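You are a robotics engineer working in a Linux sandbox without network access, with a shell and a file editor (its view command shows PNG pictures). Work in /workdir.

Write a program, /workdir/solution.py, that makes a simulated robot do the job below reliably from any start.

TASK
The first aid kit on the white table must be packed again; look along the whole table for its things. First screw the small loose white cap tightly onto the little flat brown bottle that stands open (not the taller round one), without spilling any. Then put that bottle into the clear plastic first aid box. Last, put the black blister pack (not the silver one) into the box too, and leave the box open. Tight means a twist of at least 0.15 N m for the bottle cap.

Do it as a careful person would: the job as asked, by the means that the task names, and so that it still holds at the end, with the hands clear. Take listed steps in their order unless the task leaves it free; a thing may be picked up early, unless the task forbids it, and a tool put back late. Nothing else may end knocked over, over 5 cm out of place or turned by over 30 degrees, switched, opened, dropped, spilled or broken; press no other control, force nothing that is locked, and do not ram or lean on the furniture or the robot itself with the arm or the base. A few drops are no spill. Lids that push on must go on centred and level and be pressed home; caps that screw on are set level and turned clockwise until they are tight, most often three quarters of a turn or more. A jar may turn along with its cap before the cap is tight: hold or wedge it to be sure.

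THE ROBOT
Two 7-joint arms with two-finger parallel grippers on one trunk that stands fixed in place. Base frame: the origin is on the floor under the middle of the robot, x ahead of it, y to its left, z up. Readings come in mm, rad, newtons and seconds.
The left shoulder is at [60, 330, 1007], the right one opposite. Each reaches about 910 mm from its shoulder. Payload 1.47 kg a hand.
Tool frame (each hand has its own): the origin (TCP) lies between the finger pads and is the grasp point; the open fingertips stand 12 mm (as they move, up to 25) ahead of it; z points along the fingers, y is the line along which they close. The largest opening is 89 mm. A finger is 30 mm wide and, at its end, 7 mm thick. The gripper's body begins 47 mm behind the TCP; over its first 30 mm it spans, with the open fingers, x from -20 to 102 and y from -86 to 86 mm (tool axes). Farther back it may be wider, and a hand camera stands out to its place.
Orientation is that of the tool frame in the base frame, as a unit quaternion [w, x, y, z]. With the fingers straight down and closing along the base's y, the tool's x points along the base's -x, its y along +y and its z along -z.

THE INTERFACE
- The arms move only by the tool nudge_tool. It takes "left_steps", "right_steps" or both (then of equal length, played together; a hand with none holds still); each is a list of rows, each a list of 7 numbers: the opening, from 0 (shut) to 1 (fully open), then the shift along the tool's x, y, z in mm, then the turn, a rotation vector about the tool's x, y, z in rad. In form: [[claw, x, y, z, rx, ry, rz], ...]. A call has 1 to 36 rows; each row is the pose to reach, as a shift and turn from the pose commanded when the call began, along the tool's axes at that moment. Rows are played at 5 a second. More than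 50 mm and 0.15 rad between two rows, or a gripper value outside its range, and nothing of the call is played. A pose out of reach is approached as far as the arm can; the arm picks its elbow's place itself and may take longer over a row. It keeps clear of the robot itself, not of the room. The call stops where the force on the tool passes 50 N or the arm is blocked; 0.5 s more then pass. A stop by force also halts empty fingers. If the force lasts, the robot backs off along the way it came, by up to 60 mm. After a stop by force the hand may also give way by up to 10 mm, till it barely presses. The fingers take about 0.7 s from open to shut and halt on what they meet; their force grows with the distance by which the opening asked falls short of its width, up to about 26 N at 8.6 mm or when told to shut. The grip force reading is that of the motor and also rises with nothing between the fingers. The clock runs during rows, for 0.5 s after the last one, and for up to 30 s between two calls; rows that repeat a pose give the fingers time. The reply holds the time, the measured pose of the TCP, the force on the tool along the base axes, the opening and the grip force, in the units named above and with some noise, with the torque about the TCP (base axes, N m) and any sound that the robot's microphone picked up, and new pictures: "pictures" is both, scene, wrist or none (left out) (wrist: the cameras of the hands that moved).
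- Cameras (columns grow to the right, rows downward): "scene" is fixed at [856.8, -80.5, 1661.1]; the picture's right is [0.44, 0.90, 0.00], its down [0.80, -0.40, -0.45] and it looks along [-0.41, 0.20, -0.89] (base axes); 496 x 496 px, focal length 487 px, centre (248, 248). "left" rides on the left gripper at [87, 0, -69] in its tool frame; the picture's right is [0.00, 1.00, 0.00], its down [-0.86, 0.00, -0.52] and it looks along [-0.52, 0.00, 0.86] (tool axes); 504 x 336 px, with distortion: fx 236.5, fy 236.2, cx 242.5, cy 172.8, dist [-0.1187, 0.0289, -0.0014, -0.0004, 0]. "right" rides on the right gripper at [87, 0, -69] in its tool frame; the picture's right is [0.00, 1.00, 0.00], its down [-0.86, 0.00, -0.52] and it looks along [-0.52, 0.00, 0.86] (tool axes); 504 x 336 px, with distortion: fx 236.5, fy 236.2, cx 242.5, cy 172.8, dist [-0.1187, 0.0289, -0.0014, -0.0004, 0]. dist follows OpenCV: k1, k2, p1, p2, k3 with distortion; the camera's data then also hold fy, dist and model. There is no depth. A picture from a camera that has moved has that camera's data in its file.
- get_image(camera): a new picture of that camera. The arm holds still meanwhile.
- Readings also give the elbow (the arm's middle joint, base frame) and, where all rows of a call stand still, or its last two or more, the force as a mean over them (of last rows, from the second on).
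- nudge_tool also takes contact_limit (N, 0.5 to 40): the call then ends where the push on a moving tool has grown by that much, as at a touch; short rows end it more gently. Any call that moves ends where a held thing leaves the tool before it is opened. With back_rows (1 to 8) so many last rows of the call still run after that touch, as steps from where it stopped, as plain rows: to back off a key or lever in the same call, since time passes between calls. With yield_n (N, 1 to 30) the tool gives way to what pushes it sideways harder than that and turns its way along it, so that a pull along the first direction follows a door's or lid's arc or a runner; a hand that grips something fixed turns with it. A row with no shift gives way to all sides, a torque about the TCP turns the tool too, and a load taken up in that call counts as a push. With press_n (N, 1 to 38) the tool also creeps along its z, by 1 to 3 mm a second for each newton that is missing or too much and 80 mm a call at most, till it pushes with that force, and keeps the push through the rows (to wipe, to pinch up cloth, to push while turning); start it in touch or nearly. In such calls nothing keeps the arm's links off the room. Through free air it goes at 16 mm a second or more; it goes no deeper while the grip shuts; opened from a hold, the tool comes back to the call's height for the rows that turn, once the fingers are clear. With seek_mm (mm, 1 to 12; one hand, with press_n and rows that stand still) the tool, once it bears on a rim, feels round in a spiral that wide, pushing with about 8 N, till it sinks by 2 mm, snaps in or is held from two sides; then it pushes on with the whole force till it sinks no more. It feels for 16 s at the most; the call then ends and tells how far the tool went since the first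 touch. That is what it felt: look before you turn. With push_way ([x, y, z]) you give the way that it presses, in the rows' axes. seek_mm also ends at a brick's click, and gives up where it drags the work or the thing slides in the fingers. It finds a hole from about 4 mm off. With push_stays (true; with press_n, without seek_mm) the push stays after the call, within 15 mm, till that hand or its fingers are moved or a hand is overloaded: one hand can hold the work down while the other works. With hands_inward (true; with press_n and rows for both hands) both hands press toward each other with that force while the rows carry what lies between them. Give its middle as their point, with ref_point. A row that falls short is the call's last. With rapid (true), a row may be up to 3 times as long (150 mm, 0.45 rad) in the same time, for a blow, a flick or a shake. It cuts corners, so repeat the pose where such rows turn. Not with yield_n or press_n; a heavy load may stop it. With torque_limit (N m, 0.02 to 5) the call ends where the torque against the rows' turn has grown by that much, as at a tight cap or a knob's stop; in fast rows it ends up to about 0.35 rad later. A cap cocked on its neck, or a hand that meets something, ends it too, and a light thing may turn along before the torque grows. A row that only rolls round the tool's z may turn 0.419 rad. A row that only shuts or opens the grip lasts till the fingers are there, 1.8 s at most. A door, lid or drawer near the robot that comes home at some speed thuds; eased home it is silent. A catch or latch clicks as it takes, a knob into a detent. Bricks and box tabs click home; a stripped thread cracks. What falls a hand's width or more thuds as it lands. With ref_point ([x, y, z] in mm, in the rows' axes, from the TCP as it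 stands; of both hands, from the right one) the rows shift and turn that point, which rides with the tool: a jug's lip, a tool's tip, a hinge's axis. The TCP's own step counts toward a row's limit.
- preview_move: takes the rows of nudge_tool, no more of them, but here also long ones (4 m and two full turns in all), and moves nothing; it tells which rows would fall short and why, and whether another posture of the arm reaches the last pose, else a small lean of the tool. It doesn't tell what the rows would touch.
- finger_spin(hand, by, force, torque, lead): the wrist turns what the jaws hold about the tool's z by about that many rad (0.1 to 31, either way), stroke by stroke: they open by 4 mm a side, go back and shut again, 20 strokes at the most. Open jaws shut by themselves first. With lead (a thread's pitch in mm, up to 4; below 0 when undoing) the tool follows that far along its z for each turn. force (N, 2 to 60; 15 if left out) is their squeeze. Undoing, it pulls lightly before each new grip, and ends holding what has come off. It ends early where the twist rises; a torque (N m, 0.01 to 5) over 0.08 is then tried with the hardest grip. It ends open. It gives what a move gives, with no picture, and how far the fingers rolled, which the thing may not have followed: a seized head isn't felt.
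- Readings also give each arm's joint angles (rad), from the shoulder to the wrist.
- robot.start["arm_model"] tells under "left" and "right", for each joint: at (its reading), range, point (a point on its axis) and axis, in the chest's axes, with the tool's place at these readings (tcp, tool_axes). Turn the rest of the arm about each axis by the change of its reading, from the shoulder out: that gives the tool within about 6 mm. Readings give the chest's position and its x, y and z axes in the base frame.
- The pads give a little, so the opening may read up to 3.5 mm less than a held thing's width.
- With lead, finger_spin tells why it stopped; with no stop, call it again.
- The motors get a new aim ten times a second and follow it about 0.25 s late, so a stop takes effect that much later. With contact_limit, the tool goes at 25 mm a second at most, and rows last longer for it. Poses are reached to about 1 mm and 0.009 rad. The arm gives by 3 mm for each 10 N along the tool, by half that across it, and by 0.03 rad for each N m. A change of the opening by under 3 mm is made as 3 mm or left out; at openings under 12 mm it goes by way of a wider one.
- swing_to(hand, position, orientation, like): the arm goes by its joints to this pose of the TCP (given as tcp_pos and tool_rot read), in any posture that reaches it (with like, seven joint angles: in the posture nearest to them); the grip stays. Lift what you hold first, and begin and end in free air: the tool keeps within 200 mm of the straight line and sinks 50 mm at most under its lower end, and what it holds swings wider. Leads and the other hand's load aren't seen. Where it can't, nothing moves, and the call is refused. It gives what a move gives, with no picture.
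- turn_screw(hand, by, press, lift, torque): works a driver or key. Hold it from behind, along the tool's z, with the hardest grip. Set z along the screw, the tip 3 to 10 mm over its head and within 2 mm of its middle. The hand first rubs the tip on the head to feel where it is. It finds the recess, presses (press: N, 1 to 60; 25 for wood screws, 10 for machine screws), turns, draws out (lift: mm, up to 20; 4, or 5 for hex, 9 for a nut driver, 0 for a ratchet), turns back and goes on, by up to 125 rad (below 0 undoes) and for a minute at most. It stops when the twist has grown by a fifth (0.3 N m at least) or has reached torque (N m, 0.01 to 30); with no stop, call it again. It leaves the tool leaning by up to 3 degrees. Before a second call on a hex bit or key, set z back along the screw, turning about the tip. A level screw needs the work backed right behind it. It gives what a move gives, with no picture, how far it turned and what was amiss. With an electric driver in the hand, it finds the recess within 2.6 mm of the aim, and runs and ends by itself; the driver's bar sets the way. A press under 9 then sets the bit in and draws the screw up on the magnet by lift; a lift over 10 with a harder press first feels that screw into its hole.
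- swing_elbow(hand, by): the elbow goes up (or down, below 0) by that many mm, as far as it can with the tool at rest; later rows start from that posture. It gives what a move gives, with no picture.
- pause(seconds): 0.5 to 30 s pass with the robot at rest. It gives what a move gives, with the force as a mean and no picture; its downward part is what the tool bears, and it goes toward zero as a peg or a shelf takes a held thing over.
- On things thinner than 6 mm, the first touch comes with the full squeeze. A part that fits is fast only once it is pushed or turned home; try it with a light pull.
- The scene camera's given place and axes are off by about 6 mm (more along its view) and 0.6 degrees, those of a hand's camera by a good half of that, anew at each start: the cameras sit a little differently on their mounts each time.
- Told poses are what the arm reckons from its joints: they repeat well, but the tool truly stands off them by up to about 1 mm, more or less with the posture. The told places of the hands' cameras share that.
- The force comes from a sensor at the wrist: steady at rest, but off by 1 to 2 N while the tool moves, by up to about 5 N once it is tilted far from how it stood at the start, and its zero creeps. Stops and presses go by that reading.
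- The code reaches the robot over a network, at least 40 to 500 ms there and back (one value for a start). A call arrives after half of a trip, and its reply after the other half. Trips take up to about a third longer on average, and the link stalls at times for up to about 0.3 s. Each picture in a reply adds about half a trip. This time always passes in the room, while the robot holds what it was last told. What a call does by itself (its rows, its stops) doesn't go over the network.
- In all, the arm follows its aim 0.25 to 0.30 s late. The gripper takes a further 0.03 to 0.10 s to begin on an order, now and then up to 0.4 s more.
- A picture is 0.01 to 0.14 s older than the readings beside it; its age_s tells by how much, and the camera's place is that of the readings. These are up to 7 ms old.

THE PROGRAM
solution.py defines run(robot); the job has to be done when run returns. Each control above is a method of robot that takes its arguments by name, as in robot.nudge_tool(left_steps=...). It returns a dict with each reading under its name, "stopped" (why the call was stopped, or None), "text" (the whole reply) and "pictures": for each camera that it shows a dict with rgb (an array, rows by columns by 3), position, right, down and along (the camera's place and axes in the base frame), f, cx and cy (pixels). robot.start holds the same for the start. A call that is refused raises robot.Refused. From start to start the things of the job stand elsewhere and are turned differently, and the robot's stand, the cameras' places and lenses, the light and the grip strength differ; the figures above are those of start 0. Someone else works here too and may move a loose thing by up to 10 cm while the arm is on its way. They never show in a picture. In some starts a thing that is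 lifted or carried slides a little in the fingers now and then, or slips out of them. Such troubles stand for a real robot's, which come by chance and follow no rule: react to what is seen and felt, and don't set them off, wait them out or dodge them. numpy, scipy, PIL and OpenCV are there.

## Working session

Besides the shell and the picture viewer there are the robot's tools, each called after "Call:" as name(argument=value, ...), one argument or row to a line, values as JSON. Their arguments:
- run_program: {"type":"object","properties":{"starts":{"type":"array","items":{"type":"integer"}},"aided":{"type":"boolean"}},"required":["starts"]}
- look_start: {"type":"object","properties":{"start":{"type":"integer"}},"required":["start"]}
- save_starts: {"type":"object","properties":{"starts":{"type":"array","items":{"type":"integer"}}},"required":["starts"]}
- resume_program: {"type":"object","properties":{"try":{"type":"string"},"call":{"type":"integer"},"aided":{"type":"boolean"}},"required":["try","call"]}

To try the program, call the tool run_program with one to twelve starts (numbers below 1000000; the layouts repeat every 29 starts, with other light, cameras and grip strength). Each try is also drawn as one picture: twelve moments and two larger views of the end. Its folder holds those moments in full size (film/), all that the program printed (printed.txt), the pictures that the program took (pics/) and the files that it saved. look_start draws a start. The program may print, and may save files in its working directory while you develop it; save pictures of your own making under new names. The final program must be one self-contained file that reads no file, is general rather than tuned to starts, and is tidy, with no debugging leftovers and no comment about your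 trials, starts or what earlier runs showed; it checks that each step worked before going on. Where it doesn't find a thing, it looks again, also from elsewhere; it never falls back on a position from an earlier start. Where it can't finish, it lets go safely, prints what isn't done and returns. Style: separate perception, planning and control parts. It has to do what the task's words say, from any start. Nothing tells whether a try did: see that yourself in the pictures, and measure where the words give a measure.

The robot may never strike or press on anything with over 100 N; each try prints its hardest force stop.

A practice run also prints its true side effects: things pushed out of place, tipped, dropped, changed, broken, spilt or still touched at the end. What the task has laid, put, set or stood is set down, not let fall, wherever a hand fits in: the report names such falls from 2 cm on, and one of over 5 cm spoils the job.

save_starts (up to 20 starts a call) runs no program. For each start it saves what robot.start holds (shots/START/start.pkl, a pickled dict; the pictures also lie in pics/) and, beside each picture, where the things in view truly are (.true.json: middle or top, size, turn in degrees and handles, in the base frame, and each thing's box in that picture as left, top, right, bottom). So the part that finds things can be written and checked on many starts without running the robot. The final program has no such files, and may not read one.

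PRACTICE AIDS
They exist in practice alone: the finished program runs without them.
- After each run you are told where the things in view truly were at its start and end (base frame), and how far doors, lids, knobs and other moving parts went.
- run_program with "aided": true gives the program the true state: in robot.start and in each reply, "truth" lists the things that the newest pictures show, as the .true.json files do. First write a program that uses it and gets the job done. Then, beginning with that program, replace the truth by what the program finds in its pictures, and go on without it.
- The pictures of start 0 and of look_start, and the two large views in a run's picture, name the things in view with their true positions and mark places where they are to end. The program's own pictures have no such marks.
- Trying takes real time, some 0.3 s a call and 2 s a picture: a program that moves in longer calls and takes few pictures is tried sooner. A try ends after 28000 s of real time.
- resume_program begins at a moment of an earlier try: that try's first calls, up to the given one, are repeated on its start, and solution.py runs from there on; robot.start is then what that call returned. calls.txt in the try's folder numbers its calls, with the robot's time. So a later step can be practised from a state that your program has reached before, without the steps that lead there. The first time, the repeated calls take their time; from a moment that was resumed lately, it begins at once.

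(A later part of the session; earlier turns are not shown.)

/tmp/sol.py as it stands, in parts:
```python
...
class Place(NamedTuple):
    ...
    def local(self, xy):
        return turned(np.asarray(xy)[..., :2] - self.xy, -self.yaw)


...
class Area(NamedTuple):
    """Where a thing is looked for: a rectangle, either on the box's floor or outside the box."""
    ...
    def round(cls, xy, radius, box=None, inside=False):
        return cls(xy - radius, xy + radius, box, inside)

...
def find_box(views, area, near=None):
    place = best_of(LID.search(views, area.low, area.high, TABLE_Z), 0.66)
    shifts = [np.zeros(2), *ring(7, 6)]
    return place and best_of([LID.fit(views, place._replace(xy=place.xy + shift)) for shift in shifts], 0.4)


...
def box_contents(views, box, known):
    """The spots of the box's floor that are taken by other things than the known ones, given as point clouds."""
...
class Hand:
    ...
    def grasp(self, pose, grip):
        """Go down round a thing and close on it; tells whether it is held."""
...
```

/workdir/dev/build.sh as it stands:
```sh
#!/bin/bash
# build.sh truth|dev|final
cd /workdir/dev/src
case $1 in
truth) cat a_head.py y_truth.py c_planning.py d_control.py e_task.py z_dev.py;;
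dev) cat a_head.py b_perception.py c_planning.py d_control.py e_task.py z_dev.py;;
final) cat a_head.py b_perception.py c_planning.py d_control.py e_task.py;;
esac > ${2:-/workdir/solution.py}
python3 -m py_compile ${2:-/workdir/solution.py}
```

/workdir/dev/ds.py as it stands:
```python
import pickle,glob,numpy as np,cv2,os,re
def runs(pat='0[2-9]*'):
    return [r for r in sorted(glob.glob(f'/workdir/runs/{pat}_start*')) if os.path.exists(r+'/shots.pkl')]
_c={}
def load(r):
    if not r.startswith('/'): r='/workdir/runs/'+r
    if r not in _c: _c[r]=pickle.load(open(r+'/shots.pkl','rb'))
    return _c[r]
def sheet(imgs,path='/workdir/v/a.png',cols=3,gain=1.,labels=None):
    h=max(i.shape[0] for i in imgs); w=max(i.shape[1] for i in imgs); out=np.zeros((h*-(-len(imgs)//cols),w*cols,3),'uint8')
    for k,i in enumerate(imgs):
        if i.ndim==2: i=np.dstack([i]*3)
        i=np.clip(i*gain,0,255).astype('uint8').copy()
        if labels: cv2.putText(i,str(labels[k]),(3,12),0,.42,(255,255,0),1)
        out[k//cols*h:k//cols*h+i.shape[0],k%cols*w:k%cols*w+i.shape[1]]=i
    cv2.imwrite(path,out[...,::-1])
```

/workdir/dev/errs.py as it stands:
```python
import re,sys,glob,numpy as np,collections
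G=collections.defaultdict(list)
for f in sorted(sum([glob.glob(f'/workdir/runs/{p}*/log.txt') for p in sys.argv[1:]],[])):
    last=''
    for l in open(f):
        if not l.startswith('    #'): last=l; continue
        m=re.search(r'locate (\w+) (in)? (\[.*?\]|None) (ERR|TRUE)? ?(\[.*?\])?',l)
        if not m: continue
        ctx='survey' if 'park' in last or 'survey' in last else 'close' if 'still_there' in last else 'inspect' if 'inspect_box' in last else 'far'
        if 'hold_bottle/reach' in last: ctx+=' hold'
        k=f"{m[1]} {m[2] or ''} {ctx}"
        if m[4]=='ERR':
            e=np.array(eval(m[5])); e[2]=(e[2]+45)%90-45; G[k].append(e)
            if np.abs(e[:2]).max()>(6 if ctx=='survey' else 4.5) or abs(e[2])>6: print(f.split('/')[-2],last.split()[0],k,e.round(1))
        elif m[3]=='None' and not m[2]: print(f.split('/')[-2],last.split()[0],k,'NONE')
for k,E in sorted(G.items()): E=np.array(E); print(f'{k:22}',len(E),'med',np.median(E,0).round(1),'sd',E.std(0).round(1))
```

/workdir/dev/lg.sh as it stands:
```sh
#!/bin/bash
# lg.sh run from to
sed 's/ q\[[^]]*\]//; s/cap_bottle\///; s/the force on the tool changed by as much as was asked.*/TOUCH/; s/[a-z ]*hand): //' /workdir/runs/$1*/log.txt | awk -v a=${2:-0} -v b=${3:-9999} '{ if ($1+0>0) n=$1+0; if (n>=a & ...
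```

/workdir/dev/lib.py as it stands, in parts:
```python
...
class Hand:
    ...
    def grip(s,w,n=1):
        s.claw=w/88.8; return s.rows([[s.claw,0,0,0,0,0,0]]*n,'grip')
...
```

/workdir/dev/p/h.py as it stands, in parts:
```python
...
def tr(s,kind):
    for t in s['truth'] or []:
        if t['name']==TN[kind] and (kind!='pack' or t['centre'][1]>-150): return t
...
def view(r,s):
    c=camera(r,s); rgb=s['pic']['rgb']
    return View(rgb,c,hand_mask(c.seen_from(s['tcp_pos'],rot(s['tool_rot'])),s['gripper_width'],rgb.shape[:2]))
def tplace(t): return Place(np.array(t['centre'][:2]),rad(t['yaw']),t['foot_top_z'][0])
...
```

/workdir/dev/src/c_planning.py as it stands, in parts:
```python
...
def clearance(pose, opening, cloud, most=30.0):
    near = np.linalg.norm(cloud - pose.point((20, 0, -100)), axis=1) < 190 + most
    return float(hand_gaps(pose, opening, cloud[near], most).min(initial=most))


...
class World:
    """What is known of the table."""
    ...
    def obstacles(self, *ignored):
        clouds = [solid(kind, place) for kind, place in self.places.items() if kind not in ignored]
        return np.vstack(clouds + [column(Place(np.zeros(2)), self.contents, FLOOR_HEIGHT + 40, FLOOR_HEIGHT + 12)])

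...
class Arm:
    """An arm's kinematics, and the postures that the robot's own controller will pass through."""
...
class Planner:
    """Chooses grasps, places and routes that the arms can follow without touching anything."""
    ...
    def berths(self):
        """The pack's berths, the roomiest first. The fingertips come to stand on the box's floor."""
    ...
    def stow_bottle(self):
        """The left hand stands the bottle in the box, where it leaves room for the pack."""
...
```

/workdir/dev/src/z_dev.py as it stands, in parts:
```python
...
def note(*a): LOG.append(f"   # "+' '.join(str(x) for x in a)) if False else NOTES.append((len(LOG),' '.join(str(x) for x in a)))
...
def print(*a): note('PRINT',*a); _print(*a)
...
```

Call:
run_program(
  starts=[20,21,22,23,24,25,26,27,28,13],
  aided=true,
)

```text
start 20: the program ran to its end; ended at 393 s after 184 calls; force stops 0; side effects: none; picture: runs/032_start20/film.png
truly, at the start (base frame, mm): antiseptic bottle middle [612.0, 219.0, 773.0], turned 109.0 degrees; first aid box middle [736.0, 261.0, 770.0], turned 1.0 degrees; blister pack middle [625.0, 451.0, 732.0], turned -67.0 degrees; bottle cap middle [610.0, -60.0, 737.0], turned 0.0 degrees; surgical tape roll middle [689.0, 180.0, 757.0], turned 90.0 degrees; contents list middle [585.0, -295.0, 731.0], its own corners [[538.0, -372.0, 730.0], [643.0, -365.0, 730.0], [632.0, -218.0, 730.0], [528.0, -225.0, 731.0]], 100% lying open; crepe bandage middle [780.0, 98.0, 750.0]; blister pack middle [695.0, -260.0, 732.0], turned 14.0 degrees
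truly, at the end (base frame, mm): antiseptic bottle middle [776.0, 188.0, 779.0], turned -179.0 degrees; first aid box middle [736.0, 261.0, 770.0], turned 1.0 degrees; blister pack middle [757.0, 263.0, 738.0], turned -90.0 degrees; rubber stamp middle [550.0, -475.0, 769.0], turned 80.0 degrees; contents list middle [585.0, -295.0, 731.0], its own corners [[538.0, -372.0, 730.0], [643.0, -365.0, 730.0], [632.0, -218.0, 730.0], [528.0, -225.0, 731.0]], 100% lying open; hand gel pump bottle middle [560.0, -565.0, 818.0], turned 100.0 degrees; gauze bandage middle [694.0, 267.0, 751.0]; surgical tape roll middle [689.0, 180.0, 757.0], turned 90.0 degrees; blister pack middle [695.0, -260.0, 732.0], turned 14.0 degrees; cotton wool roll middle [737.0, 338.0, 753.0]; bottle cap middle [776.0, 188.0, 819.0], turned 76.0 degrees; first aid lid middle [736.0, 260.0, 736.0], turned -179.0 degrees
truly, parts that move: tweezer arm turns from 0 (shut) to 2 (open) degrees: -0 at the start, -0 to -0 on the way, -0 at the end; Monday lid turns from 0 (shut) to 125 (open) degrees: -0 at the start, -0 to -0 on the way, -0 at the end; Sunday lid turns from 0 (shut) to 125 (open) degrees: -0 at the start, -0 to -0 on the way, -0 at the end; Tuesday lid turns from 0 (shut) to 125 (open) degrees: -0 at the start, -0 to -0 on the way, -0 at the end; Wednesday lid turns from 0 (shut) to 125 (open) degrees: -0 at the start, -0 to -0 on the way, -0 at the end; Thursday lid turns from 0 (shut) to 125 (open) degrees: -0 at the start, -0 to -0 on the way, -0 at the end; Friday lid turns from 0 (shut) to 125 (open) degrees: -0 at the start, -0 to -0 on the way, -0 at the end; Saturday lid turns from 0 (shut) to 125 (open) degrees: -0 at the start, -0 to -0 on the way, -0 at the end
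The cap is tight: 0.28 N m after 356 degrees.
The kit is packed.

start 21: the program ran to its end; ended at 300 s after 178 calls; force stops 0; side effects: none; picture: runs/032_start21/film.png
truly, at the start (base frame, mm): antiseptic bottle middle [784.0, -26.0, 773.0], turned -120.0 degrees; first aid box middle [736.0, 211.0, 770.0], turned 1.0 degrees; blister pack middle [581.0, 305.0, 732.0], turned 138.0 degrees; surgical tape roll middle [689.0, 130.0, 757.0], turned 90.0 degrees; gauze bandage middle [694.0, 217.0, 751.0]; bottle cap middle [610.0, -110.0, 737.0], turned 0.0 degrees; first aid lid middle [736.0, 210.0, 736.0], turned -179.0 degrees; cotton wool roll middle [737.0, 288.0, 753.0]
truly, at the end (base frame, mm): antiseptic bottle middle [776.0, 137.0, 779.0], turned 0.0 degrees; first aid box middle [736.0, 211.0, 770.0], turned 1.0 degrees; blister pack middle [761.0, 213.0, 738.0], turned 179.0 degrees; contents list middle [585.0, -345.0, 731.0], its own corners [[538.0, -422.0, 730.0], [643.0, -415.0, 730.0], [632.0, -268.0, 730.0], [528.0, -275.0, 731.0]], 100% lying open; rubber stamp middle [550.0, -525.0, 769.0], turned 80.0 degrees; hand gel pump bottle middle [560.0, -615.0, 818.0], turned 100.0 degrees; gauze bandage middle [694.0, 217.0, 751.0]; blister pack middle [695.0, -310.0, 732.0], turned 14.0 degrees; tweezer arm middle [707.0, -391.0, 735.0], turned to -0.0 degrees (shut 0.0, open 2.0); cotton wool roll middle [737.0, 288.0, 753.0]; tweezers middle [700.0, -390.0, 732.0], turned 84.0 degrees; surgical tape roll middle [689.0, 130.0, 757.0], turned 90.0 degrees; Monday lid middle [772.0, -322.0, 754.0], turned to -0.0 degrees (shut 0.0, open 125.0); first aid lid middle [736.0, 210.0, 736.0], turned -179.0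 degrees; bottle cap middle [776.0, 137.0, 819.0], turned 73.0 degrees
truly, parts that move: tweezer arm turns from 0 (shut) to 2 (open) degrees: -0 at the start, -0 to -0 on the way, -0 at the end; Monday lid turns from 0 (shut) to 125 (open) degrees: -0 at the start, -0 to -0 on the way, -0 at the end; Tuesday lid turns from 0 (shut) to 125 (open) degrees: -0 at the start, -0 to -0 on the way, -0 at the end; Wednesday lid turns from 0 (shut) to 125 (open) degrees: -0 at the start, -0 to -0 on the way, -0 at the end; Thursday lid turns from 0 (shut) to 125 (open) degrees: -0 at the start, -0 to -0 on the way, -0 at the end; Friday lid turns from 0 (shut) to 125 (open) degrees: -0 at the start, -0 to -0 on the way, -0 at the end; Saturday lid turns from 0 (shut) to 125 (open) degrees: -0 at the start, -0 to -0 on the way, -0 at the end; hand gel pump bottle pump slides from 0 (shut) to 13 (open) mm: -0 at the start, -0 to -0 on the way, -0 at the end
The cap is tight: 0.26 N m after 353 degrees.
The kit is packed.

start 22: the program ran to its end; ended at 294 s after 174 calls; force stops 0; side effects: none; picture: runs/032_start22/film.png
truly, at the start (base frame, mm): antiseptic bottle middle [524.0, 96.0, 773.0], turned 19.0 degrees; first aid box middle [686.0, 211.0, 770.0], turned 1.0 degrees; blister pack middle [503.0, 374.0, 732.0], turned 124.0 degrees; bottle cap middle [560.0, -110.0, 737.0], turned 0.0 degrees; gauze bandage middle [644.0, 217.0, 751.0]; surgical tape roll middle [639.0, 130.0, 757.0], turned 90.0 degrees; cotton wool roll middle [687.0, 288.0, 753.0]
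truly, at the end (base frame, mm): antiseptic bottle middle [726.0, 137.0, 779.0], turned 1.0 degrees; first aid box middle [686.0, 211.0, 770.0], turned 1.0 degrees; blister pack middle [709.0, 212.0, 738.0], turned 93.0 degrees; contents list middle [535.0, -345.0, 731.0], its own corners [[488.0, -422.0, 730.0], [593.0, -415.0, 730.0], [582.0, -268.0, 730.0], [478.0, -275.0, 731.0]], 100% lying open; rubber stamp middle [500.0, -525.0, 769.0], turned 80.0 degrees; blister pack middle [645.0, -310.0, 732.0], turned 14.0 degrees; gauze bandage middle [644.0, 217.0, 751.0]; tweezer arm middle [657.0, -391.0, 735.0], turned to -0.0 degrees (shut 0.0, open 2.0); cotton wool roll middle [687.0, 288.0, 753.0]; hand gel pump bottle middle [510.0, -615.0, 818.0], turned 100.0 degrees; inspection card middle [605.0, -485.0, 730.0], its own corners [[552.0, -528.0, 730.0], [662.0, -522.0, 730.0], [658.0, -442.0, 730.0], [548.0, -448.0, 730.0]], 100% lying open; tweezers middle [650.0, -390.0, 732.0], turned 84.0 degrees; surgical tape roll middle [639.0, 130.0, 757.0], turned 90.0 degrees; Monday lid middle [722.0, -322.0, 754.0], turned to -0.0 degrees (shut 0.0, open 125.0); medicine bottle middle [605.0, -590.0, 798.0], turned 80.0 degrees; first aid lid middle [686.0, 210.0, 736.0], turned -179.0 degrees
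truly, parts that move: tweezer arm turns from 0 (shut) to 2 (open) degrees: -0 at the start, -0 to -0 on the way, -0 at the end; Monday lid turns from 0 (shut) to 125 (open) degrees: -0 at the start, -0 to -0 on the way, -0 at the end; Tuesday lid turns from 0 (shut) to 125 (open) degrees: -0 at the start, -0 to -0 on the way, -0 at the end; Wednesday lid turns from 0 (shut) to 125 (open) degrees: -0 at the start, -0 to -0 on the way, -0 at the end; Thursday lid turns from 0 (shut) to 125 (open) degrees: -0 at the start, -0 to -0 on the way, -0 at the end; Friday lid turns from 0 (shut) to 125 (open) degrees: -0 at the start, -0 to -0 on the way, -0 at the end; Saturday lid turns from 0 (shut) to 125 (open) degrees: -0 at the start, -0 to -0 on the way, -0 at the end; Sunday lid turns from 0 (shut) to 125 (open) degrees: -0 at the start, -0 to -0 on the way, -0 at the end
The cap is tight: 0.23 N m after 351 degrees.
The kit is packed.

start 23: the program ran to its end; ended at 320 s after 187 calls; force stops 0; side effects: none; picture: runs/032_start23/film.png
truly, at the start (base frame, mm): antiseptic bottle middle [671.0, -183.0, 773.0], turned 110.0 degrees; first aid box middle [736.0, 211.0, 770.0], turned 1.0 degrees; blister pack middle [761.0, 398.0, 732.0], turned -116.0 degrees; bottle cap middle [610.0, -110.0, 737.0], turned 0.0 degrees; surgical tape roll middle [689.0, 130.0, 757.0], turned 90.0 degrees; gauze bandage middle [694.0, 217.0, 751.0]; contents list middle [585.0, -345.0, 731.0], its own corners [[538.0, -422.0, 730.0], [643.0, -415.0, 730.0], [632.0, -268.0, 730.0], [528.0, -275.0, 731.0]], 100% lying open; cotton wool roll middle [737.0, 288.0, 753.0]; first aid lid middle [736.0, 210.0, 736.0], turned -179.0 degrees
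truly, at the end (base frame, mm): antiseptic bottle middle [775.0, 138.0, 779.0], turned -180.0 degrees; first aid box middle [736.0, 211.0, 770.0], turned 1.0 degrees; blister pack middle [756.0, 212.0, 738.0], turned -90.0 degrees; contents list middle [585.0, -345.0, 731.0], its own corners [[538.0, -422.0, 730.0], [643.0, -415.0, 730.0], [632.0, -268.0, 730.0], [528.0, -275.0, 731.0]], 100% lying open; rubber stamp middle [550.0, -525.0, 769.0], turned 80.0 degrees; hand gel pump bottle middle [560.0, -615.0, 818.0], turned 100.0 degrees; blister pack middle [695.0, -310.0, 732.0], turned 14.0 degrees; gauze bandage middle [694.0, 217.0, 751.0]; inspection card middle [655.0, -485.0, 730.0], its own corners [[602.0, -528.0, 730.0], [712.0, -522.0, 730.0], [708.0, -442.0, 730.0], [598.0, -448.0, 730.0]], 100% lying open; tweezer arm middle [707.0, -391.0, 735.0], turned to -0.0 degrees (shut 0.0, open 2.0); cotton wool roll middle [737.0, 288.0, 753.0]; tweezers middle [700.0, -390.0, 732.0], turned 84.0 degrees; surgical tape roll middle [689.0, 130.0, 757.0], turned 90.0 degrees; Monday lid middle [772.0, -322.0, 754.0], turned to -0.0 degrees (shut 0.0, open 125.0); first aid lid middle [736.0, 210.0, 736.0], turned -179.0 degrees; bottle cap middle [775.0, 138.0, 819.0], turned 75.0 degrees
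truly, parts that move: tweezer arm turns from 0 (shut) to 2 (open) degrees: -0 at the start, -0 to -0 on the way, -0 at the end; Monday lid turns from 0 (shut) to 125 (open) degrees: -0 at the start, -0 to -0 on the way, -0 at the end; Tuesday lid turns from 0 (shut) to 125 (open) degrees: -0 at the start, -0 to -0 on the way, -0 at the end; Wednesday lid turns from 0 (shut) to 125 (open) degrees: -0 at the start, -0 to -0 on the way, -0 at the end; Thursday lid turns from 0 (shut) to 125 (open) degrees: -0 at the start, -0 to -0 on the way, -0 at the end; Friday lid turns from 0 (shut) to 125 (open) degrees: -0 at the start, -0 to -0 on the way, -0 at the end; Saturday lid turns from 0 (shut) to 125 (open) degrees: -0 at the start, -0 to -0 on the way, -0 at the end; hand gel pump bottle pump slides from 0 (shut) to 13 (open) mm: -0 at the start, -0 to -0 on the way, -0 at the end
The cap is tight: 0.26 N m after 357 degrees.
The kit is packed.

start 24: the program ran to its end; ended at 308 s after 171 calls; force stops 0; side effects: none; picture: runs/032_start24/film.png
truly, at the start (base frame, mm): antiseptic bottle middle [613.0, 98.0, 773.0], turned 24.0 degrees; first aid box middle [736.0, 261.0, 770.0], turned 1.0 degrees; blister pack middle [562.0, 302.0, 732.0], turned -92.0 degrees; bottle cap middle [610.0, -60.0, 737.0], turned 0.0 degrees; contents list middle [585.0, -295.0, 731.0], its own corners [[538.0, -372.0, 730.0], [643.0, -365.0, 730.0], [632.0, -218.0, 730.0], [528.0, -225.0, 731.0]], 100% lying open; blister pack middle [695.0, -260.0, 732.0], turned 14.0 degrees
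truly, at the end (base frame, mm): antiseptic bottle middle [775.0, 187.0, 779.0], turned 1.0 degrees; first aid box middle [736.0, 261.0, 770.0], turned 1.0 degrees; blister pack middle [757.0, 260.0, 738.0], turned -90.0 degrees; rubber stamp middle [550.0, -475.0, 769.0], turned 80.0 degrees; contents list middle [585.0, -295.0, 731.0], its own corners [[538.0, -372.0, 730.0], [643.0, -365.0, 730.0], [632.0, -218.0, 730.0], [528.0, -225.0, 731.0]], 100% lying open; hand gel pump bottle middle [560.0, -565.0, 818.0], turned 100.0 degrees; gauze bandage middle [694.0, 267.0, 751.0]; surgical tape roll middle [689.0, 180.0, 757.0], turned 90.0 degrees; blister pack middle [695.0, -260.0, 732.0], turned 14.0 degrees; tweezer arm middle [707.0, -341.0, 735.0], turned to -0.0 degrees (shut 0.0, open 2.0); tweezers middle [700.0, -340.0, 732.0], turned 84.0 degrees; cotton wool roll middle [737.0, 338.0, 753.0]; bottle cap middle [775.0, 187.0, 819.0], turned 63.0 degrees; first aid lid middle [736.0, 260.0, 736.0], turned -179.0 degrees
truly, parts that move: tweezer arm turns from 0 (shut) to 2 (open) degrees: -0 at the start, -0 to -0 on the way, -0 at the end; Monday lid turns from 0 (shut) to 125 (open) degrees: -0 at the start, -0 to -0 on the way, -0 at the end; Tuesday lid turns from 0 (shut) to 125 (open) degrees: -0 at the start, -0 to -0 on the way, -0 at the end; Wednesday lid turns from 0 (shut) to 125 (open) degrees: -0 at the start, -0 to -0 on the way, -0 at the end; Thursday lid turns from 0 (shut) to 125 (open) degrees: -0 at the start, -0 to -0 on the way, -0 at the end; Friday lid turns from 0 (shut) to 125 (open) degrees: -0 at the start, -0 to -0 on the way, -0 at the end; Saturday lid turns from 0 (shut) to 125 (open) degrees: -0 at the start, -0 to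 -0 on the way, -0 at the end; Sunday lid turns from 0 (shut) to 125 (open) degrees: -0 at the start, -0 to -0 on the way, -0 at the end
The cap is tight: 0.25 N m after 352 degrees.
The kit is packed.

start 25: the program ran to its end; ended at 382 s after 183 calls; force stops 0; side effects: none; picture: runs/032_start25/film.png
truly, at the start (base frame, mm): antiseptic bottle middle [559.0, 200.0, 773.0], turned -1.0 degrees; first aid box middle [736.0, 211.0, 770.0], turned 1.0 degrees; blister pack middle [620.0, 396.0, 732.0], turned 124.0 degrees; bottle cap middle [610.0, -110.0, 737.0], turned 0.0 degrees
truly, at the end (base frame, mm): antiseptic bottle middle [777.0, 138.0, 779.0], turned 1.0 degrees; first aid box middle [736.0, 211.0, 770.0], turned 1.0 degrees; blister pack middle [757.0, 212.0, 738.0], turned 91.0 degrees; contents list middle [585.0, -345.0, 731.0], its own corners [[538.0, -422.0, 730.0], [643.0, -415.0, 730.0], [632.0, -268.0, 730.0], [528.0, -275.0, 731.0]], 100% lying open; rubber stamp middle [550.0, -525.0, 769.0], turned 80.0 degrees; hand gel pump bottle middle [560.0, -615.0, 818.0], turned 100.0 degrees; blister pack middle [695.0, -310.0, 732.0], turned 14.0 degrees; gauze bandage middle [695.0, 216.0, 751.0]; inspection card middle [655.0, -485.0, 730.0], its own corners [[602.0, -528.0, 730.0], [712.0, -522.0, 730.0], [708.0, -442.0, 730.0], [598.0, -448.0, 730.0]], 100% lying open; tweezer arm middle [707.0, -391.0, 735.0], turned to -0.0 degrees (shut 0.0, open 2.0); cotton wool roll middle [737.0, 287.0, 753.0]; tweezers middle [700.0, -390.0, 732.0], turned 84.0 degrees; surgical tape roll middle [690.0, 130.0, 757.0], turned 90.0 degrees; Monday lid middle [772.0, -322.0, 754.0], turned to -0.0 degrees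 (shut 0.0, open 125.0); first aid lid middle [736.0, 210.0, 736.0], turned -179.0 degrees; bottle cap middle [777.0, 138.0, 819.0], turned 61.0 degrees
truly, parts that move: tweezer arm turns from 0 (shut) to 2 (open) degrees: -0 at the start, -0 to -0 on the way, -0 at the end; Monday lid turns from 0 (shut) to 125 (open) degrees: -0 at the start, -0 to -0 on the way, -0 at the end; Tuesday lid turns from 0 (shut) to 125 (open) degrees: -0 at the start, -0 to -0 on the way, -0 at the end; Wednesday lid turns from 0 (shut) to 125 (open) degrees: -0 at the start, -0 to -0 on the way, -0 at the end; Thursday lid turns from 0 (shut) to 125 (open) degrees: -0 at the start, -0 to -0 on the way, -0 at the end; Friday lid turns from 0 (shut) to 125 (open) degrees: -0 at the start, -0 to -0 on the way, -0 at the end; Saturday lid turns from 0 (shut) to 125 (open) degrees: -0 at the start, -0 to -0 on the way, -0 at the end; hand gel pump bottle pump slides from 0 (shut) to 13 (open) mm: -0 at the start, -0 to -0 on the way, -0 at the end
The cap is tight: 0.27 N m after 357 degrees.
The kit is packed.

start 26: the program ran to its end; ended at 364 s after 170 calls; force stops 0; side effects: none; picture: runs/032_start26/film.png
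truly, at the start (base frame, mm): antiseptic bottle middle [516.0, 197.0, 773.0], turned -176.0 degrees; first aid box middle [686.0, 211.0, 770.0], turned 1.0 degrees; blister pack middle [497.0, 378.0, 732.0], turned 52.0 degrees; gauze bandage middle [644.0, 217.0, 751.0]; cotton wool roll middle [687.0, 288.0, 753.0]; bottle cap middle [560.0, -110.0, 737.0], turned 0.0 degrees; surgical tape roll middle [639.0, 130.0, 757.0], turned 90.0 degrees; first aid lid middle [686.0, 210.0, 736.0], turned -179.0 degrees; crepe bandage middle [730.0, 48.0, 750.0]
truly, at the end (base frame, mm): antiseptic bottle middle [723.0, 137.0, 779.0], turned -179.0 degrees; first aid box middle [686.0, 211.0, 770.0], turned 1.0 degrees; blister pack middle [704.0, 209.0, 738.0], turned 90.0 degrees; contents list middle [535.0, -345.0, 731.0], its own corners [[488.0, -422.0, 730.0], [593.0, -415.0, 730.0], [582.0, -268.0, 730.0], [478.0, -275.0, 731.0]], 100% lying open; rubber stamp middle [500.0, -525.0, 769.0], turned 80.0 degrees; blister pack middle [645.0, -310.0, 732.0], turned 14.0 degrees; gauze bandage middle [644.0, 217.0, 751.0]; tweezer arm middle [657.0, -391.0, 735.0], turned to -0.0 degrees (shut 0.0, open 2.0); cotton wool roll middle [687.0, 288.0, 753.0]; hand gel pump bottle middle [510.0, -615.0, 818.0], turned 100.0 degrees; inspection card middle [605.0, -485.0, 730.0], its own corners [[552.0, -528.0, 730.0], [662.0, -522.0, 730.0], [658.0, -442.0, 730.0], [548.0, -448.0, 730.0]], 100% lying open; tweezers middle [650.0, -390.0, 732.0], turned 84.0 degrees; surgical tape roll middle [639.0, 130.0, 757.0], turned 90.0 degrees; Monday lid middle [722.0, -322.0, 754.0], turned to -0.0 degrees (shut 0.0, open 125.0); bottle cap middle [723.0, 137.0, 819.0],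 turned 95.0 degrees; first aid lid middle [686.0, 210.0, 736.0], turned -179.0 degrees
truly, parts that move: tweezer arm turns from 0 (shut) to 2 (open) degrees: -0 at the start, -0 to -0 on the way, -0 at the end; Monday lid turns from 0 (shut) to 125 (open) degrees: -0 at the start, -0 to -0 on the way, -0 at the end; Tuesday lid turns from 0 (shut) to 125 (open) degrees: -0 at the start, -0 to -0 on the way, -0 at the end; Wednesday lid turns from 0 (shut) to 125 (open) degrees: -0 at the start, -0 to -0 on the way, -0 at the end; Thursday lid turns from 0 (shut) to 125 (open) degrees: -0 at the start, -0 to -0 on the way, -0 at the end; Friday lid turns from 0 (shut) to 125 (open) degrees: -0 at the start, -0 to -0 on the way, -0 at the end; Saturday lid turns from 0 (shut) to 125 (open) degrees: -0 at the start, -0 to -0 on the way, -0 at the end; Sunday lid turns from 0 (shut) to 125 (open) degrees: -0 at the start, -0 to -0 on the way, -0 at the end
The cap is tight: 0.23 N m after 351 degrees.
The kit is packed.

start 27: the program ran to its end; ended at 370 s after 217 calls; force stops 0; side effects: none; picture: runs/032_start27/film.png
truly, at the start (base frame, mm): antiseptic bottle middle [556.0, 139.0, 773.0], turned -21.0 degrees; first aid box middle [736.0, 211.0, 770.0], turned 1.0 degrees; blister pack middle [582.0, 300.0, 732.0], turned 178.0 degrees; gauze bandage middle [694.0, 217.0, 751.0]; bottle cap middle [610.0, -110.0, 737.0], turned 0.0 degrees; cotton wool roll middle [737.0, 288.0, 753.0]; surgical tape roll middle [689.0, 130.0, 757.0], turned 90.0 degrees; first aid lid middle [736.0, 210.0, 736.0], turned -179.0 degrees; contents list middle [585.0, -345.0, 731.0], its own corners [[538.0, -422.0, 730.0], [643.0,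 -415.0, 730.0], [632.0, -268.0, 730.0], [528.0, -275.0, 731.0]], 100% lying open; crepe bandage middle [780.0, 48.0, 750.0]
truly, at the end (base frame, mm): antiseptic bottle middle [773.0, 137.0, 779.0], turned 1.0 degrees; first aid box middle [736.0, 211.0, 770.0], turned 1.0 degrees; blister pack middle [758.0, 209.0, 738.0], turned -179.0 degrees; contents list middle [585.0, -345.0, 731.0], its own corners [[538.0, -422.0, 730.0], [643.0, -415.0, 730.0], [632.0, -268.0, 730.0], [528.0, -275.0, 731.0]], 100% lying open; rubber stamp middle [550.0, -525.0, 769.0], turned 80.0 degrees; hand gel pump bottle middle [560.0, -615.0, 818.0], turned 100.0 degrees; gauze bandage middle [694.0, 217.0, 751.0]; cotton wool roll middle [737.0, 287.0, 753.0]; surgical tape roll middle [689.0, 130.0, 757.0], turned 90.0 degrees; first aid lid middle [736.0, 210.0, 736.0], turned -179.0 degrees; bottle cap middle [773.0, 137.0, 819.0], turned 85.0 degrees
truly, parts that move: tweezer arm turns from 0 (shut) to 2 (open) degrees: -0 at the start, -0 to -0 on the way, -0 at the end; Monday lid turns from 0 (shut) to 125 (open) degrees: -0 at the start, -0 to -0 on the way, -0 at the end; Tuesday lid turns from 0 (shut) to 125 (open) degrees: -0 at the start, -0 to -0 on the way, -0 at the end; Wednesday lid turns from 0 (shut) to 125 (open) degrees: -0 at the start, -0 to -0 on the way, -0 at the end; Thursday lid turns from 0 (shut) to 125 (open) degrees: -0 at the start, -0 to -0 on the way, -0 at the end; Friday lid turns from 0 (shut) to 125 (open) degrees: -0 at the start, -0 to -0 on the way, -0 at the end; Saturday lid turns from 0 (shut) to 125 (open) degrees: -0 at the start, -0 to -0 on the way, -0 at the end; hand gel pump bottle pump slides from 0 (shut) to 13 (open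) mm: -0 at the start, -0 to -0 on the way, -0 at the end
The cap is tight: 0.23 N m after 348 degrees.
Attempt 1: the bottle had to be moved within reach.
The kit is packed.

start 28: the program ran to its end; ended at 351 s after 192 calls; force stops 0; side effects: none; picture: runs/032_start28/film.png
truly, at the start (base frame, mm): antiseptic bottle middle [582.0, -232.0, 773.0], turned -155.0 degrees; first aid box middle [686.0, 211.0, 770.0], turned 1.0 degrees; blister pack middle [603.0, 391.0, 732.0], turned -141.0 degrees; surgical tape roll middle [639.0, 130.0, 757.0], turned 90.0 degrees; gauze bandage middle [644.0, 217.0, 751.0]; first aid lid middle [686.0, 210.0, 736.0], turned -179.0 degrees; cotton wool roll middle [687.0, 288.0, 753.0]; bottle cap middle [560.0, -110.0, 737.0], turned 0.0 degrees; crepe bandage middle [730.0, 48.0, 750.0]
truly, at the end (base frame, mm): antiseptic bottle middle [725.0, 137.0, 779.0], turned -179.0 degrees; first aid box middle [686.0, 211.0, 770.0], turned 1.0 degrees; blister pack middle [707.0, 209.0, 738.0], turned -178.0 degrees; contents list middle [535.0, -345.0, 731.0], its own corners [[488.0, -422.0, 730.0], [593.0, -415.0, 730.0], [582.0, -268.0, 730.0], [478.0, -275.0, 731.0]], 100% lying open; rubber stamp middle [500.0, -525.0, 769.0], turned 80.0 degrees; gauze bandage middle [644.0, 217.0, 751.0]; blister pack middle [645.0, -310.0, 732.0], turned 14.0 degrees; tweezer arm middle [657.0, -391.0, 735.0], turned to -0.0 degrees (shut 0.0, open 2.0); cotton wool roll middle [687.0, 287.0, 753.0]; hand gel pump bottle middle [510.0, -615.0, 818.0], turned 100.0 degrees; inspection card middle [605.0, -485.0, 730.0], its own corners [[552.0, -528.0, 730.0], [662.0, -522.0, 730.0], [658.0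, -442.0, 730.0], [548.0, -448.0, 730.0]], 100% lying open; tweezers middle [650.0, -390.0, 732.0], turned 84.0 degrees; surgical tape roll middle [639.0, 130.0, 757.0], turned 90.0 degrees; Monday lid middle [722.0, -322.0, 754.0], turned to -0.0 degrees (shut 0.0, open 125.0); first aid lid middle [686.0, 210.0, 736.0], turned -179.0 degrees; bottle cap middle [726.0, 137.0, 819.0], turned 73.0 degrees
truly, parts that move: tweezer arm turns from 0 (shut) to 2 (open) degrees: -0 at the start, -0 to -0 on the way, -0 at the end; Monday lid turns from 0 (shut) to 125 (open) degrees: -0 at the start, -0 to -0 on the way, -0 at the end; Tuesday lid turns from 0 (shut) to 125 (open) degrees: -0 at the start, -0 to -0 on the way, -0 at the end; Wednesday lid turns from 0 (shut) to 125 (open) degrees: -0 at the start, -0 to -0 on the way, -0 at the end; Thursday lid turns from 0 (shut) to 125 (open) degrees: -0 at the start, -0 to -0 on the way, -0 at the end; Friday lid turns from 0 (shut) to 125 (open) degrees: -0 at the start, -0 to -0 on the way, -0 at the end; Saturday lid turns from 0 (shut) to 125 (open) degrees: -0 at the start, -0 to -0 on the way, -0 at the end; Sunday lid turns from 0 (shut) to 125 (open) degrees: -0 at the start, -0 to -0 on the way, -0 at the end
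The cap is tight: 0.28 N m after 357 degrees.
The kit is packed.

start 13: the program ran to its end; ended at 348 s after 171 calls; force stops 0; side effects: none; picture: runs/032_start13/film.png
truly, at the start (base frame, mm): antiseptic bottle middle [634.0, -39.0, 773.0], turned -149.0 degrees; first aid box middle [736.0, 211.0, 770.0], turned 1.0 degrees; blister pack middle [572.0, 307.0, 732.0], turned 116.0 degrees; bottle cap middle [610.0, -110.0, 737.0], turned 0.0 degrees
truly, at the end (base frame, mm): antiseptic bottle middle [777.0, 137.0, 779.0], turned -179.0 degrees; first aid box middle [736.0, 211.0, 770.0], turned 1.0 degrees; blister pack middle [759.0, 212.0, 738.0], turned 92.0 degrees; contents list middle [585.0, -345.0, 731.0], its own corners [[538.0, -422.0, 730.0], [643.0, -415.0, 730.0], [632.0, -268.0, 730.0], [528.0, -275.0, 731.0]], 100% lying open; rubber stamp middle [550.0, -525.0, 769.0], turned 80.0 degrees; hand gel pump bottle middle [560.0, -615.0, 818.0], turned 100.0 degrees; blister pack middle [695.0, -310.0, 732.0], turned 14.0 degrees; gauze bandage middle [695.0, 217.0, 751.0]; inspection card middle [655.0, -485.0, 730.0], its own corners [[602.0, -528.0, 730.0], [712.0, -522.0, 730.0], [708.0, -442.0, 730.0], [598.0, -448.0, 730.0]], 100% lying open; tweezer arm middle [707.0, -391.0, 735.0], turned to -0.0 degrees (shut 0.0, open 2.0); cotton wool roll middle [737.0, 287.0, 753.0]; tweezers middle [700.0, -390.0, 732.0], turned 84.0 degrees; surgical tape roll middle [690.0, 130.0, 757.0], turned 90.0 degrees; Monday lid middle [772.0, -322.0, 754.0], turned to -0.0 degrees (shut 0.0, open 125.0); first aid lid middle [736.0, 210.0, 736.0], turned -179.0 degrees; bottle cap middle [777.0, 137.0, 819.0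], turned 68.0 degrees
truly, parts that move: tweezer arm turns from 0 (shut) to 2 (open) degrees: -0 at the start, -0 to -0 on the way, -0 at the end; Monday lid turns from 0 (shut) to 125 (open) degrees: -0 at the start, -0 to -0 on the way, -0 at the end; Tuesday lid turns from 0 (shut) to 125 (open) degrees: -0 at the start, -0 to -0 on the way, -0 at the end; Wednesday lid turns from 0 (shut) to 125 (open) degrees: -0 at the start, -0 to -0 on the way, -0 at the end; Thursday lid turns from 0 (shut) to 125 (open) degrees: -0 at the start, -0 to -0 on the way, -0 at the end; Friday lid turns from 0 (shut) to 125 (open) degrees: -0 at the start, -0 to -0 on the way, -0 at the end; Saturday lid turns from 0 (shut) to 125 (open) degrees: -0 at the start, -0 to -0 on the way, -0 at the end; hand gel pump bottle pump slides from 0 (shut) to 13 (open) mm: -0 at the start, -0 to -0 on the way, -0 at the end
The cap is tight: 0.23 N m after 353 degrees.
The kit is packed.
```

```bash
cd /workdir/dev; ./build.sh final /workdir/dev/final_v1.py; cp -r src src_v2; python3 errs.py 032 | grep -v ' med '; for d in /workdir/runs/032_*; do echo -n "${d##*start}: "; grep '# held' $d/log.txt | awk '{gsub(/[\[\],]/,""); printf "%s%s/%s ", substr($3,1,1), $6, $7}'; echo; done
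```

```text
032_start20 39 bottle  close hold [ 2.3 -7.4  0.2]
032_start21 40 bottle  close hold [ 5.1 -7.9  2.4]
032_start22 45 cap  close NONE
032_start22 148 pack  close [-127.7  -13.7   -1.4]
032_start27 35 bottle  far hold [  6.7 -11.3   2. ]
032_start27 40 bottle  far hold [  8.3 -12.1   2.8]
032_start27 42 bottle  close hold [ 33.6 -52.9  11.1]
032_start27 44 bottle  far hold [ 5. -9.  0.]
032_start27 177 pack  close [-5.3  2.8 -0.7]
13: b15.7/0 b15.4/0 b16.7/0 b17.0/0 b17.0/0 b16.6/0 b16.5/1 p3.1/0 p2.8/1 p3.3/1 p2.9/1 
20: b12.2/1 b12.8/0 b12.3/0 b17.3/0 b16.3/0 b17.5/0 b16.8/0 p2.3/0 p1.7/0 p2.3/0 p1.5/1 
21: b17.6/0 b18.1/0 b18.6/0 b17.5/0 b17.8/1 b17.1/0 b16.8/0 b16.9/0 p2.3/0 p2.6/0 p2.3/0 p3.0/0 
22: b15.3/0 b14.9/0 b15.3/0 b19.8/0 b19.8/0 b19.5/0 p2.2/0 p2.0/0 p2.5/0 p2.8/0 
23: b15.8/1 b15.3/0 b15.4/0 b17.0/0 b17.1/1 b16.9/0 b17.3/0 b18.4/3 p2.0/1 p2.3/1 p2.2/0 p2.4/1 p2.2/1 
24: b14.5/0 b14.8/0 b16.4/0 b17.3/0 b17.2/0 b17.2/1 b17.3/0 p2.7/1 p2.8/0 p2.6/1 p2.5/0 
25: b15.4/0 b16.5/0 b16.8/0 b16.5/0 b21.8/0 b24.1/4 b24.4/4 p2.5/1 p4.5/3 p4.5/3 p4.9/3 p4.8/3 
26: b15.4/0 b15.0/0 b15.0/0 b15.3/0 b15.3/0 b14.7/0 b14.9/1 p3.0/0 p3.1/1 p3.6/0 p3.1/0 
27: b15.5/0 b15.4/0 b14.5/0 b14.6/0 b16.3/0 b16.2/0 b21.5/0 b22.7/0 b22.2/0 p3.1/0 p3.3/0 p10.3/11 p10.6/11 
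28: b15.6/0 b15.3/0 b16.2/1 b14.5/1 b15.3/0 b15.1/0 b15.1/1 b14.5/0 p2.6/0 p2.0/0 p1.9/0 p2.3/0 p2.5/0 
```

```bash
cd /workdir/dev; n=$(grep -B3 'Attempt' /workdir/runs/032_start27/log.txt | grep -v '#' | tail -1 | cut -d' ' -f1); ./lg.sh 032_start27 $((n-28)) $((n)) 120 | sed 's/persist\/stow_bottle\///' | grep -v 'park\|carry\|held\| pic '| cut -c1-110; cat > p/t20.py <<'E'
from h import *
for r in ds.runs(sys.argv[1]):
    d=ds.load(r); S=d['shots']; arms={k:Arm(d['start'],k) for k in('left','right')}
    i=[i for i,s in enumerate(S) if 'inspect_box' in s['tag']][0]
    V=[view(r,S[i]),view(r,S[i+1])]; t=tr(S[i],'box'); b=find_box(V,Area.round(tplace(t).xy,130)); w=World(); w.note('box',b)
    w.note('bottle',tplace(tr(S[i+2],'bottle'))._replace(z=730.)); w.contents=box_contents(V,b,[]); P=Planner(arms,w); p=P.stow_bottle()
    o=[r[-7:],b.xy.round()]
    if p:
        o+=[p.grip.width,p.grip.tip_height,round(np.degrees(p.grasp.tilt)),b.local(p.goal.xy).round(),round(clearance(p.onward[-1],p.grip.width+10,w.obstacles('bottle')),1)]; w.note('bottle',p.goal); B=P.berths(); o+=[len(B),B and round(B[0].room,1)]
    print(*o,flush=True)
E
cd p; python3 t20.py 032
```

```text
82 152.5 r persist/let_go/set_fingers [570.6,-4.6,833.5] y-49 t0 F[-0.2,0.1,-0.4] Tz0.0 w44.9/0.0 e-215  
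86 159.1 l persist/let_go/set_fingers [563.4,7.6,781.5] y119 t-45 F[-0.2,0.3,0.5] Tz0.03 w50.2/0.1 e235  
90 166.5 l inspect_box/travel/swing [635.4,255.5,979.7] y-0 t25 F[-0.3,-0.2,0.2] Tz-0.01 w50.2/0.1 e
91 168.0 l inspect_box/travel/move [667.4,251.9,899.9] y-0 t25 F[-0.3,0.0,0.0] Tz-0.02 w88.8/0.0 e31
93 169.6 l inspect_box/move [667.7,171.3,900.3] y0 t25 F[0.0,0.1,0.2] Tz-0.03 w88.8/0.0 e287  
    # locate box  [736.4, 210.8, 0.8] ERR [0.4, -0.2, -0.2] 0.2s
    # locate bottle in None TRUE [570.0, -3.0, 773.0] 0.0s
95 175.0 l bring_nearer/transfer/reach/travel/withdraw/move [621.7,183.3,980.1] y0 t25 F[-0.3,-0.1,0
96 176.9 l bring_nearer/transfer/reach/travel/swing [541.3,6.9,980.0] y-60 t-0 F[0.1,0.0,0.3] Tz0.01
97 178.4 l bring_nearer/transfer/reach/travel/move [575.3,-15.5,876.5] y-60 t-0 F[0.0,-0.1,-0.3] Tz0
    # locate bottle  [570.0, -4.5, 119.9] ERR [-0.0, -1.5, 0.9] 0.3s
99 180.2 l bring_nearer/transfer/reach/move [570.3,-4.3,852.4] y-60 t0 F[-0.1,-0.1,0.0] Tz0.0 w54.1/
    # locate bottle  [569.5, -4.6, 121.3] ERR [-0.5, -1.6, 2.3] 0.3s
101 186.0 l bring_nearer/transfer/close_on/grasp/move [569.8,-4.2,789.1] y-60 t-0 F[-0.1,-0.1,-0.1] 
102 187.5 l bring_nearer/transfer/close_on/grasp/set_fingers [569.9,-5.2,788.3] y-60 t-0 F[-0.1,-0.1
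103 189.0 l bring_nearer/transfer/close_on/grasp/set_fingers [570.0,-4.2,789.1] y-60 t-0 F[-0.2,-0.4
108 194.2 l bring_nearer/transfer/set_down [525.8,17.5,788.0] y-60 t0 F[0.0,-0.1,0.1] Tz0.01 w28.1/1
109 195.7 l bring_nearer/transfer/set_down/set_fingers [525.8,17.5,788.0] y-60 t0 F[-0.1,0.0,-0.1] T
110 198.0 l bring_nearer/transfer/move [525.0,17.6,880.0] y-60 t0 F[-0.1,-0.2,-0.3] Tz0.0 w38.3/0.1 
    # PRINT Attempt 1: the bottle had to be moved within reach.
start13 [737. 210.] 28.0 34 12 [ 38. -74.] 3.3 15 6.0
start20 [737. 260.] 28.0 34 12 [ 38. -74.] 3.3 9 3.8
start21 [737. 211.] 28.0 34 12 [ 38. -74.] 3.3 9 4.0
start22 [688. 209.] 28.0 34 0 [ 38. -74.] 3.2 17 6.0
start23 [737. 211.] 28.0 34 12 [ 38. -74.] 3.3 16 6.0
start24 [737. 262.] 28.0 34 12 [ 38. -74.] 3.3 13 4.5
start25 [736. 211.] 28.0 34 12 [ 38. -74.] 3.3 16 4.5
start26 [685. 211.] 28.0 34 0 [ 38. -74.] 3.2 9 4.0
start27 [737. 210.] 28.0 34 12 [ 38. -74.] 3.3 8 3.0
start28 [686. 211.] 28.0 34 0 [ 38. -74.] 3.2 12 4.5
```

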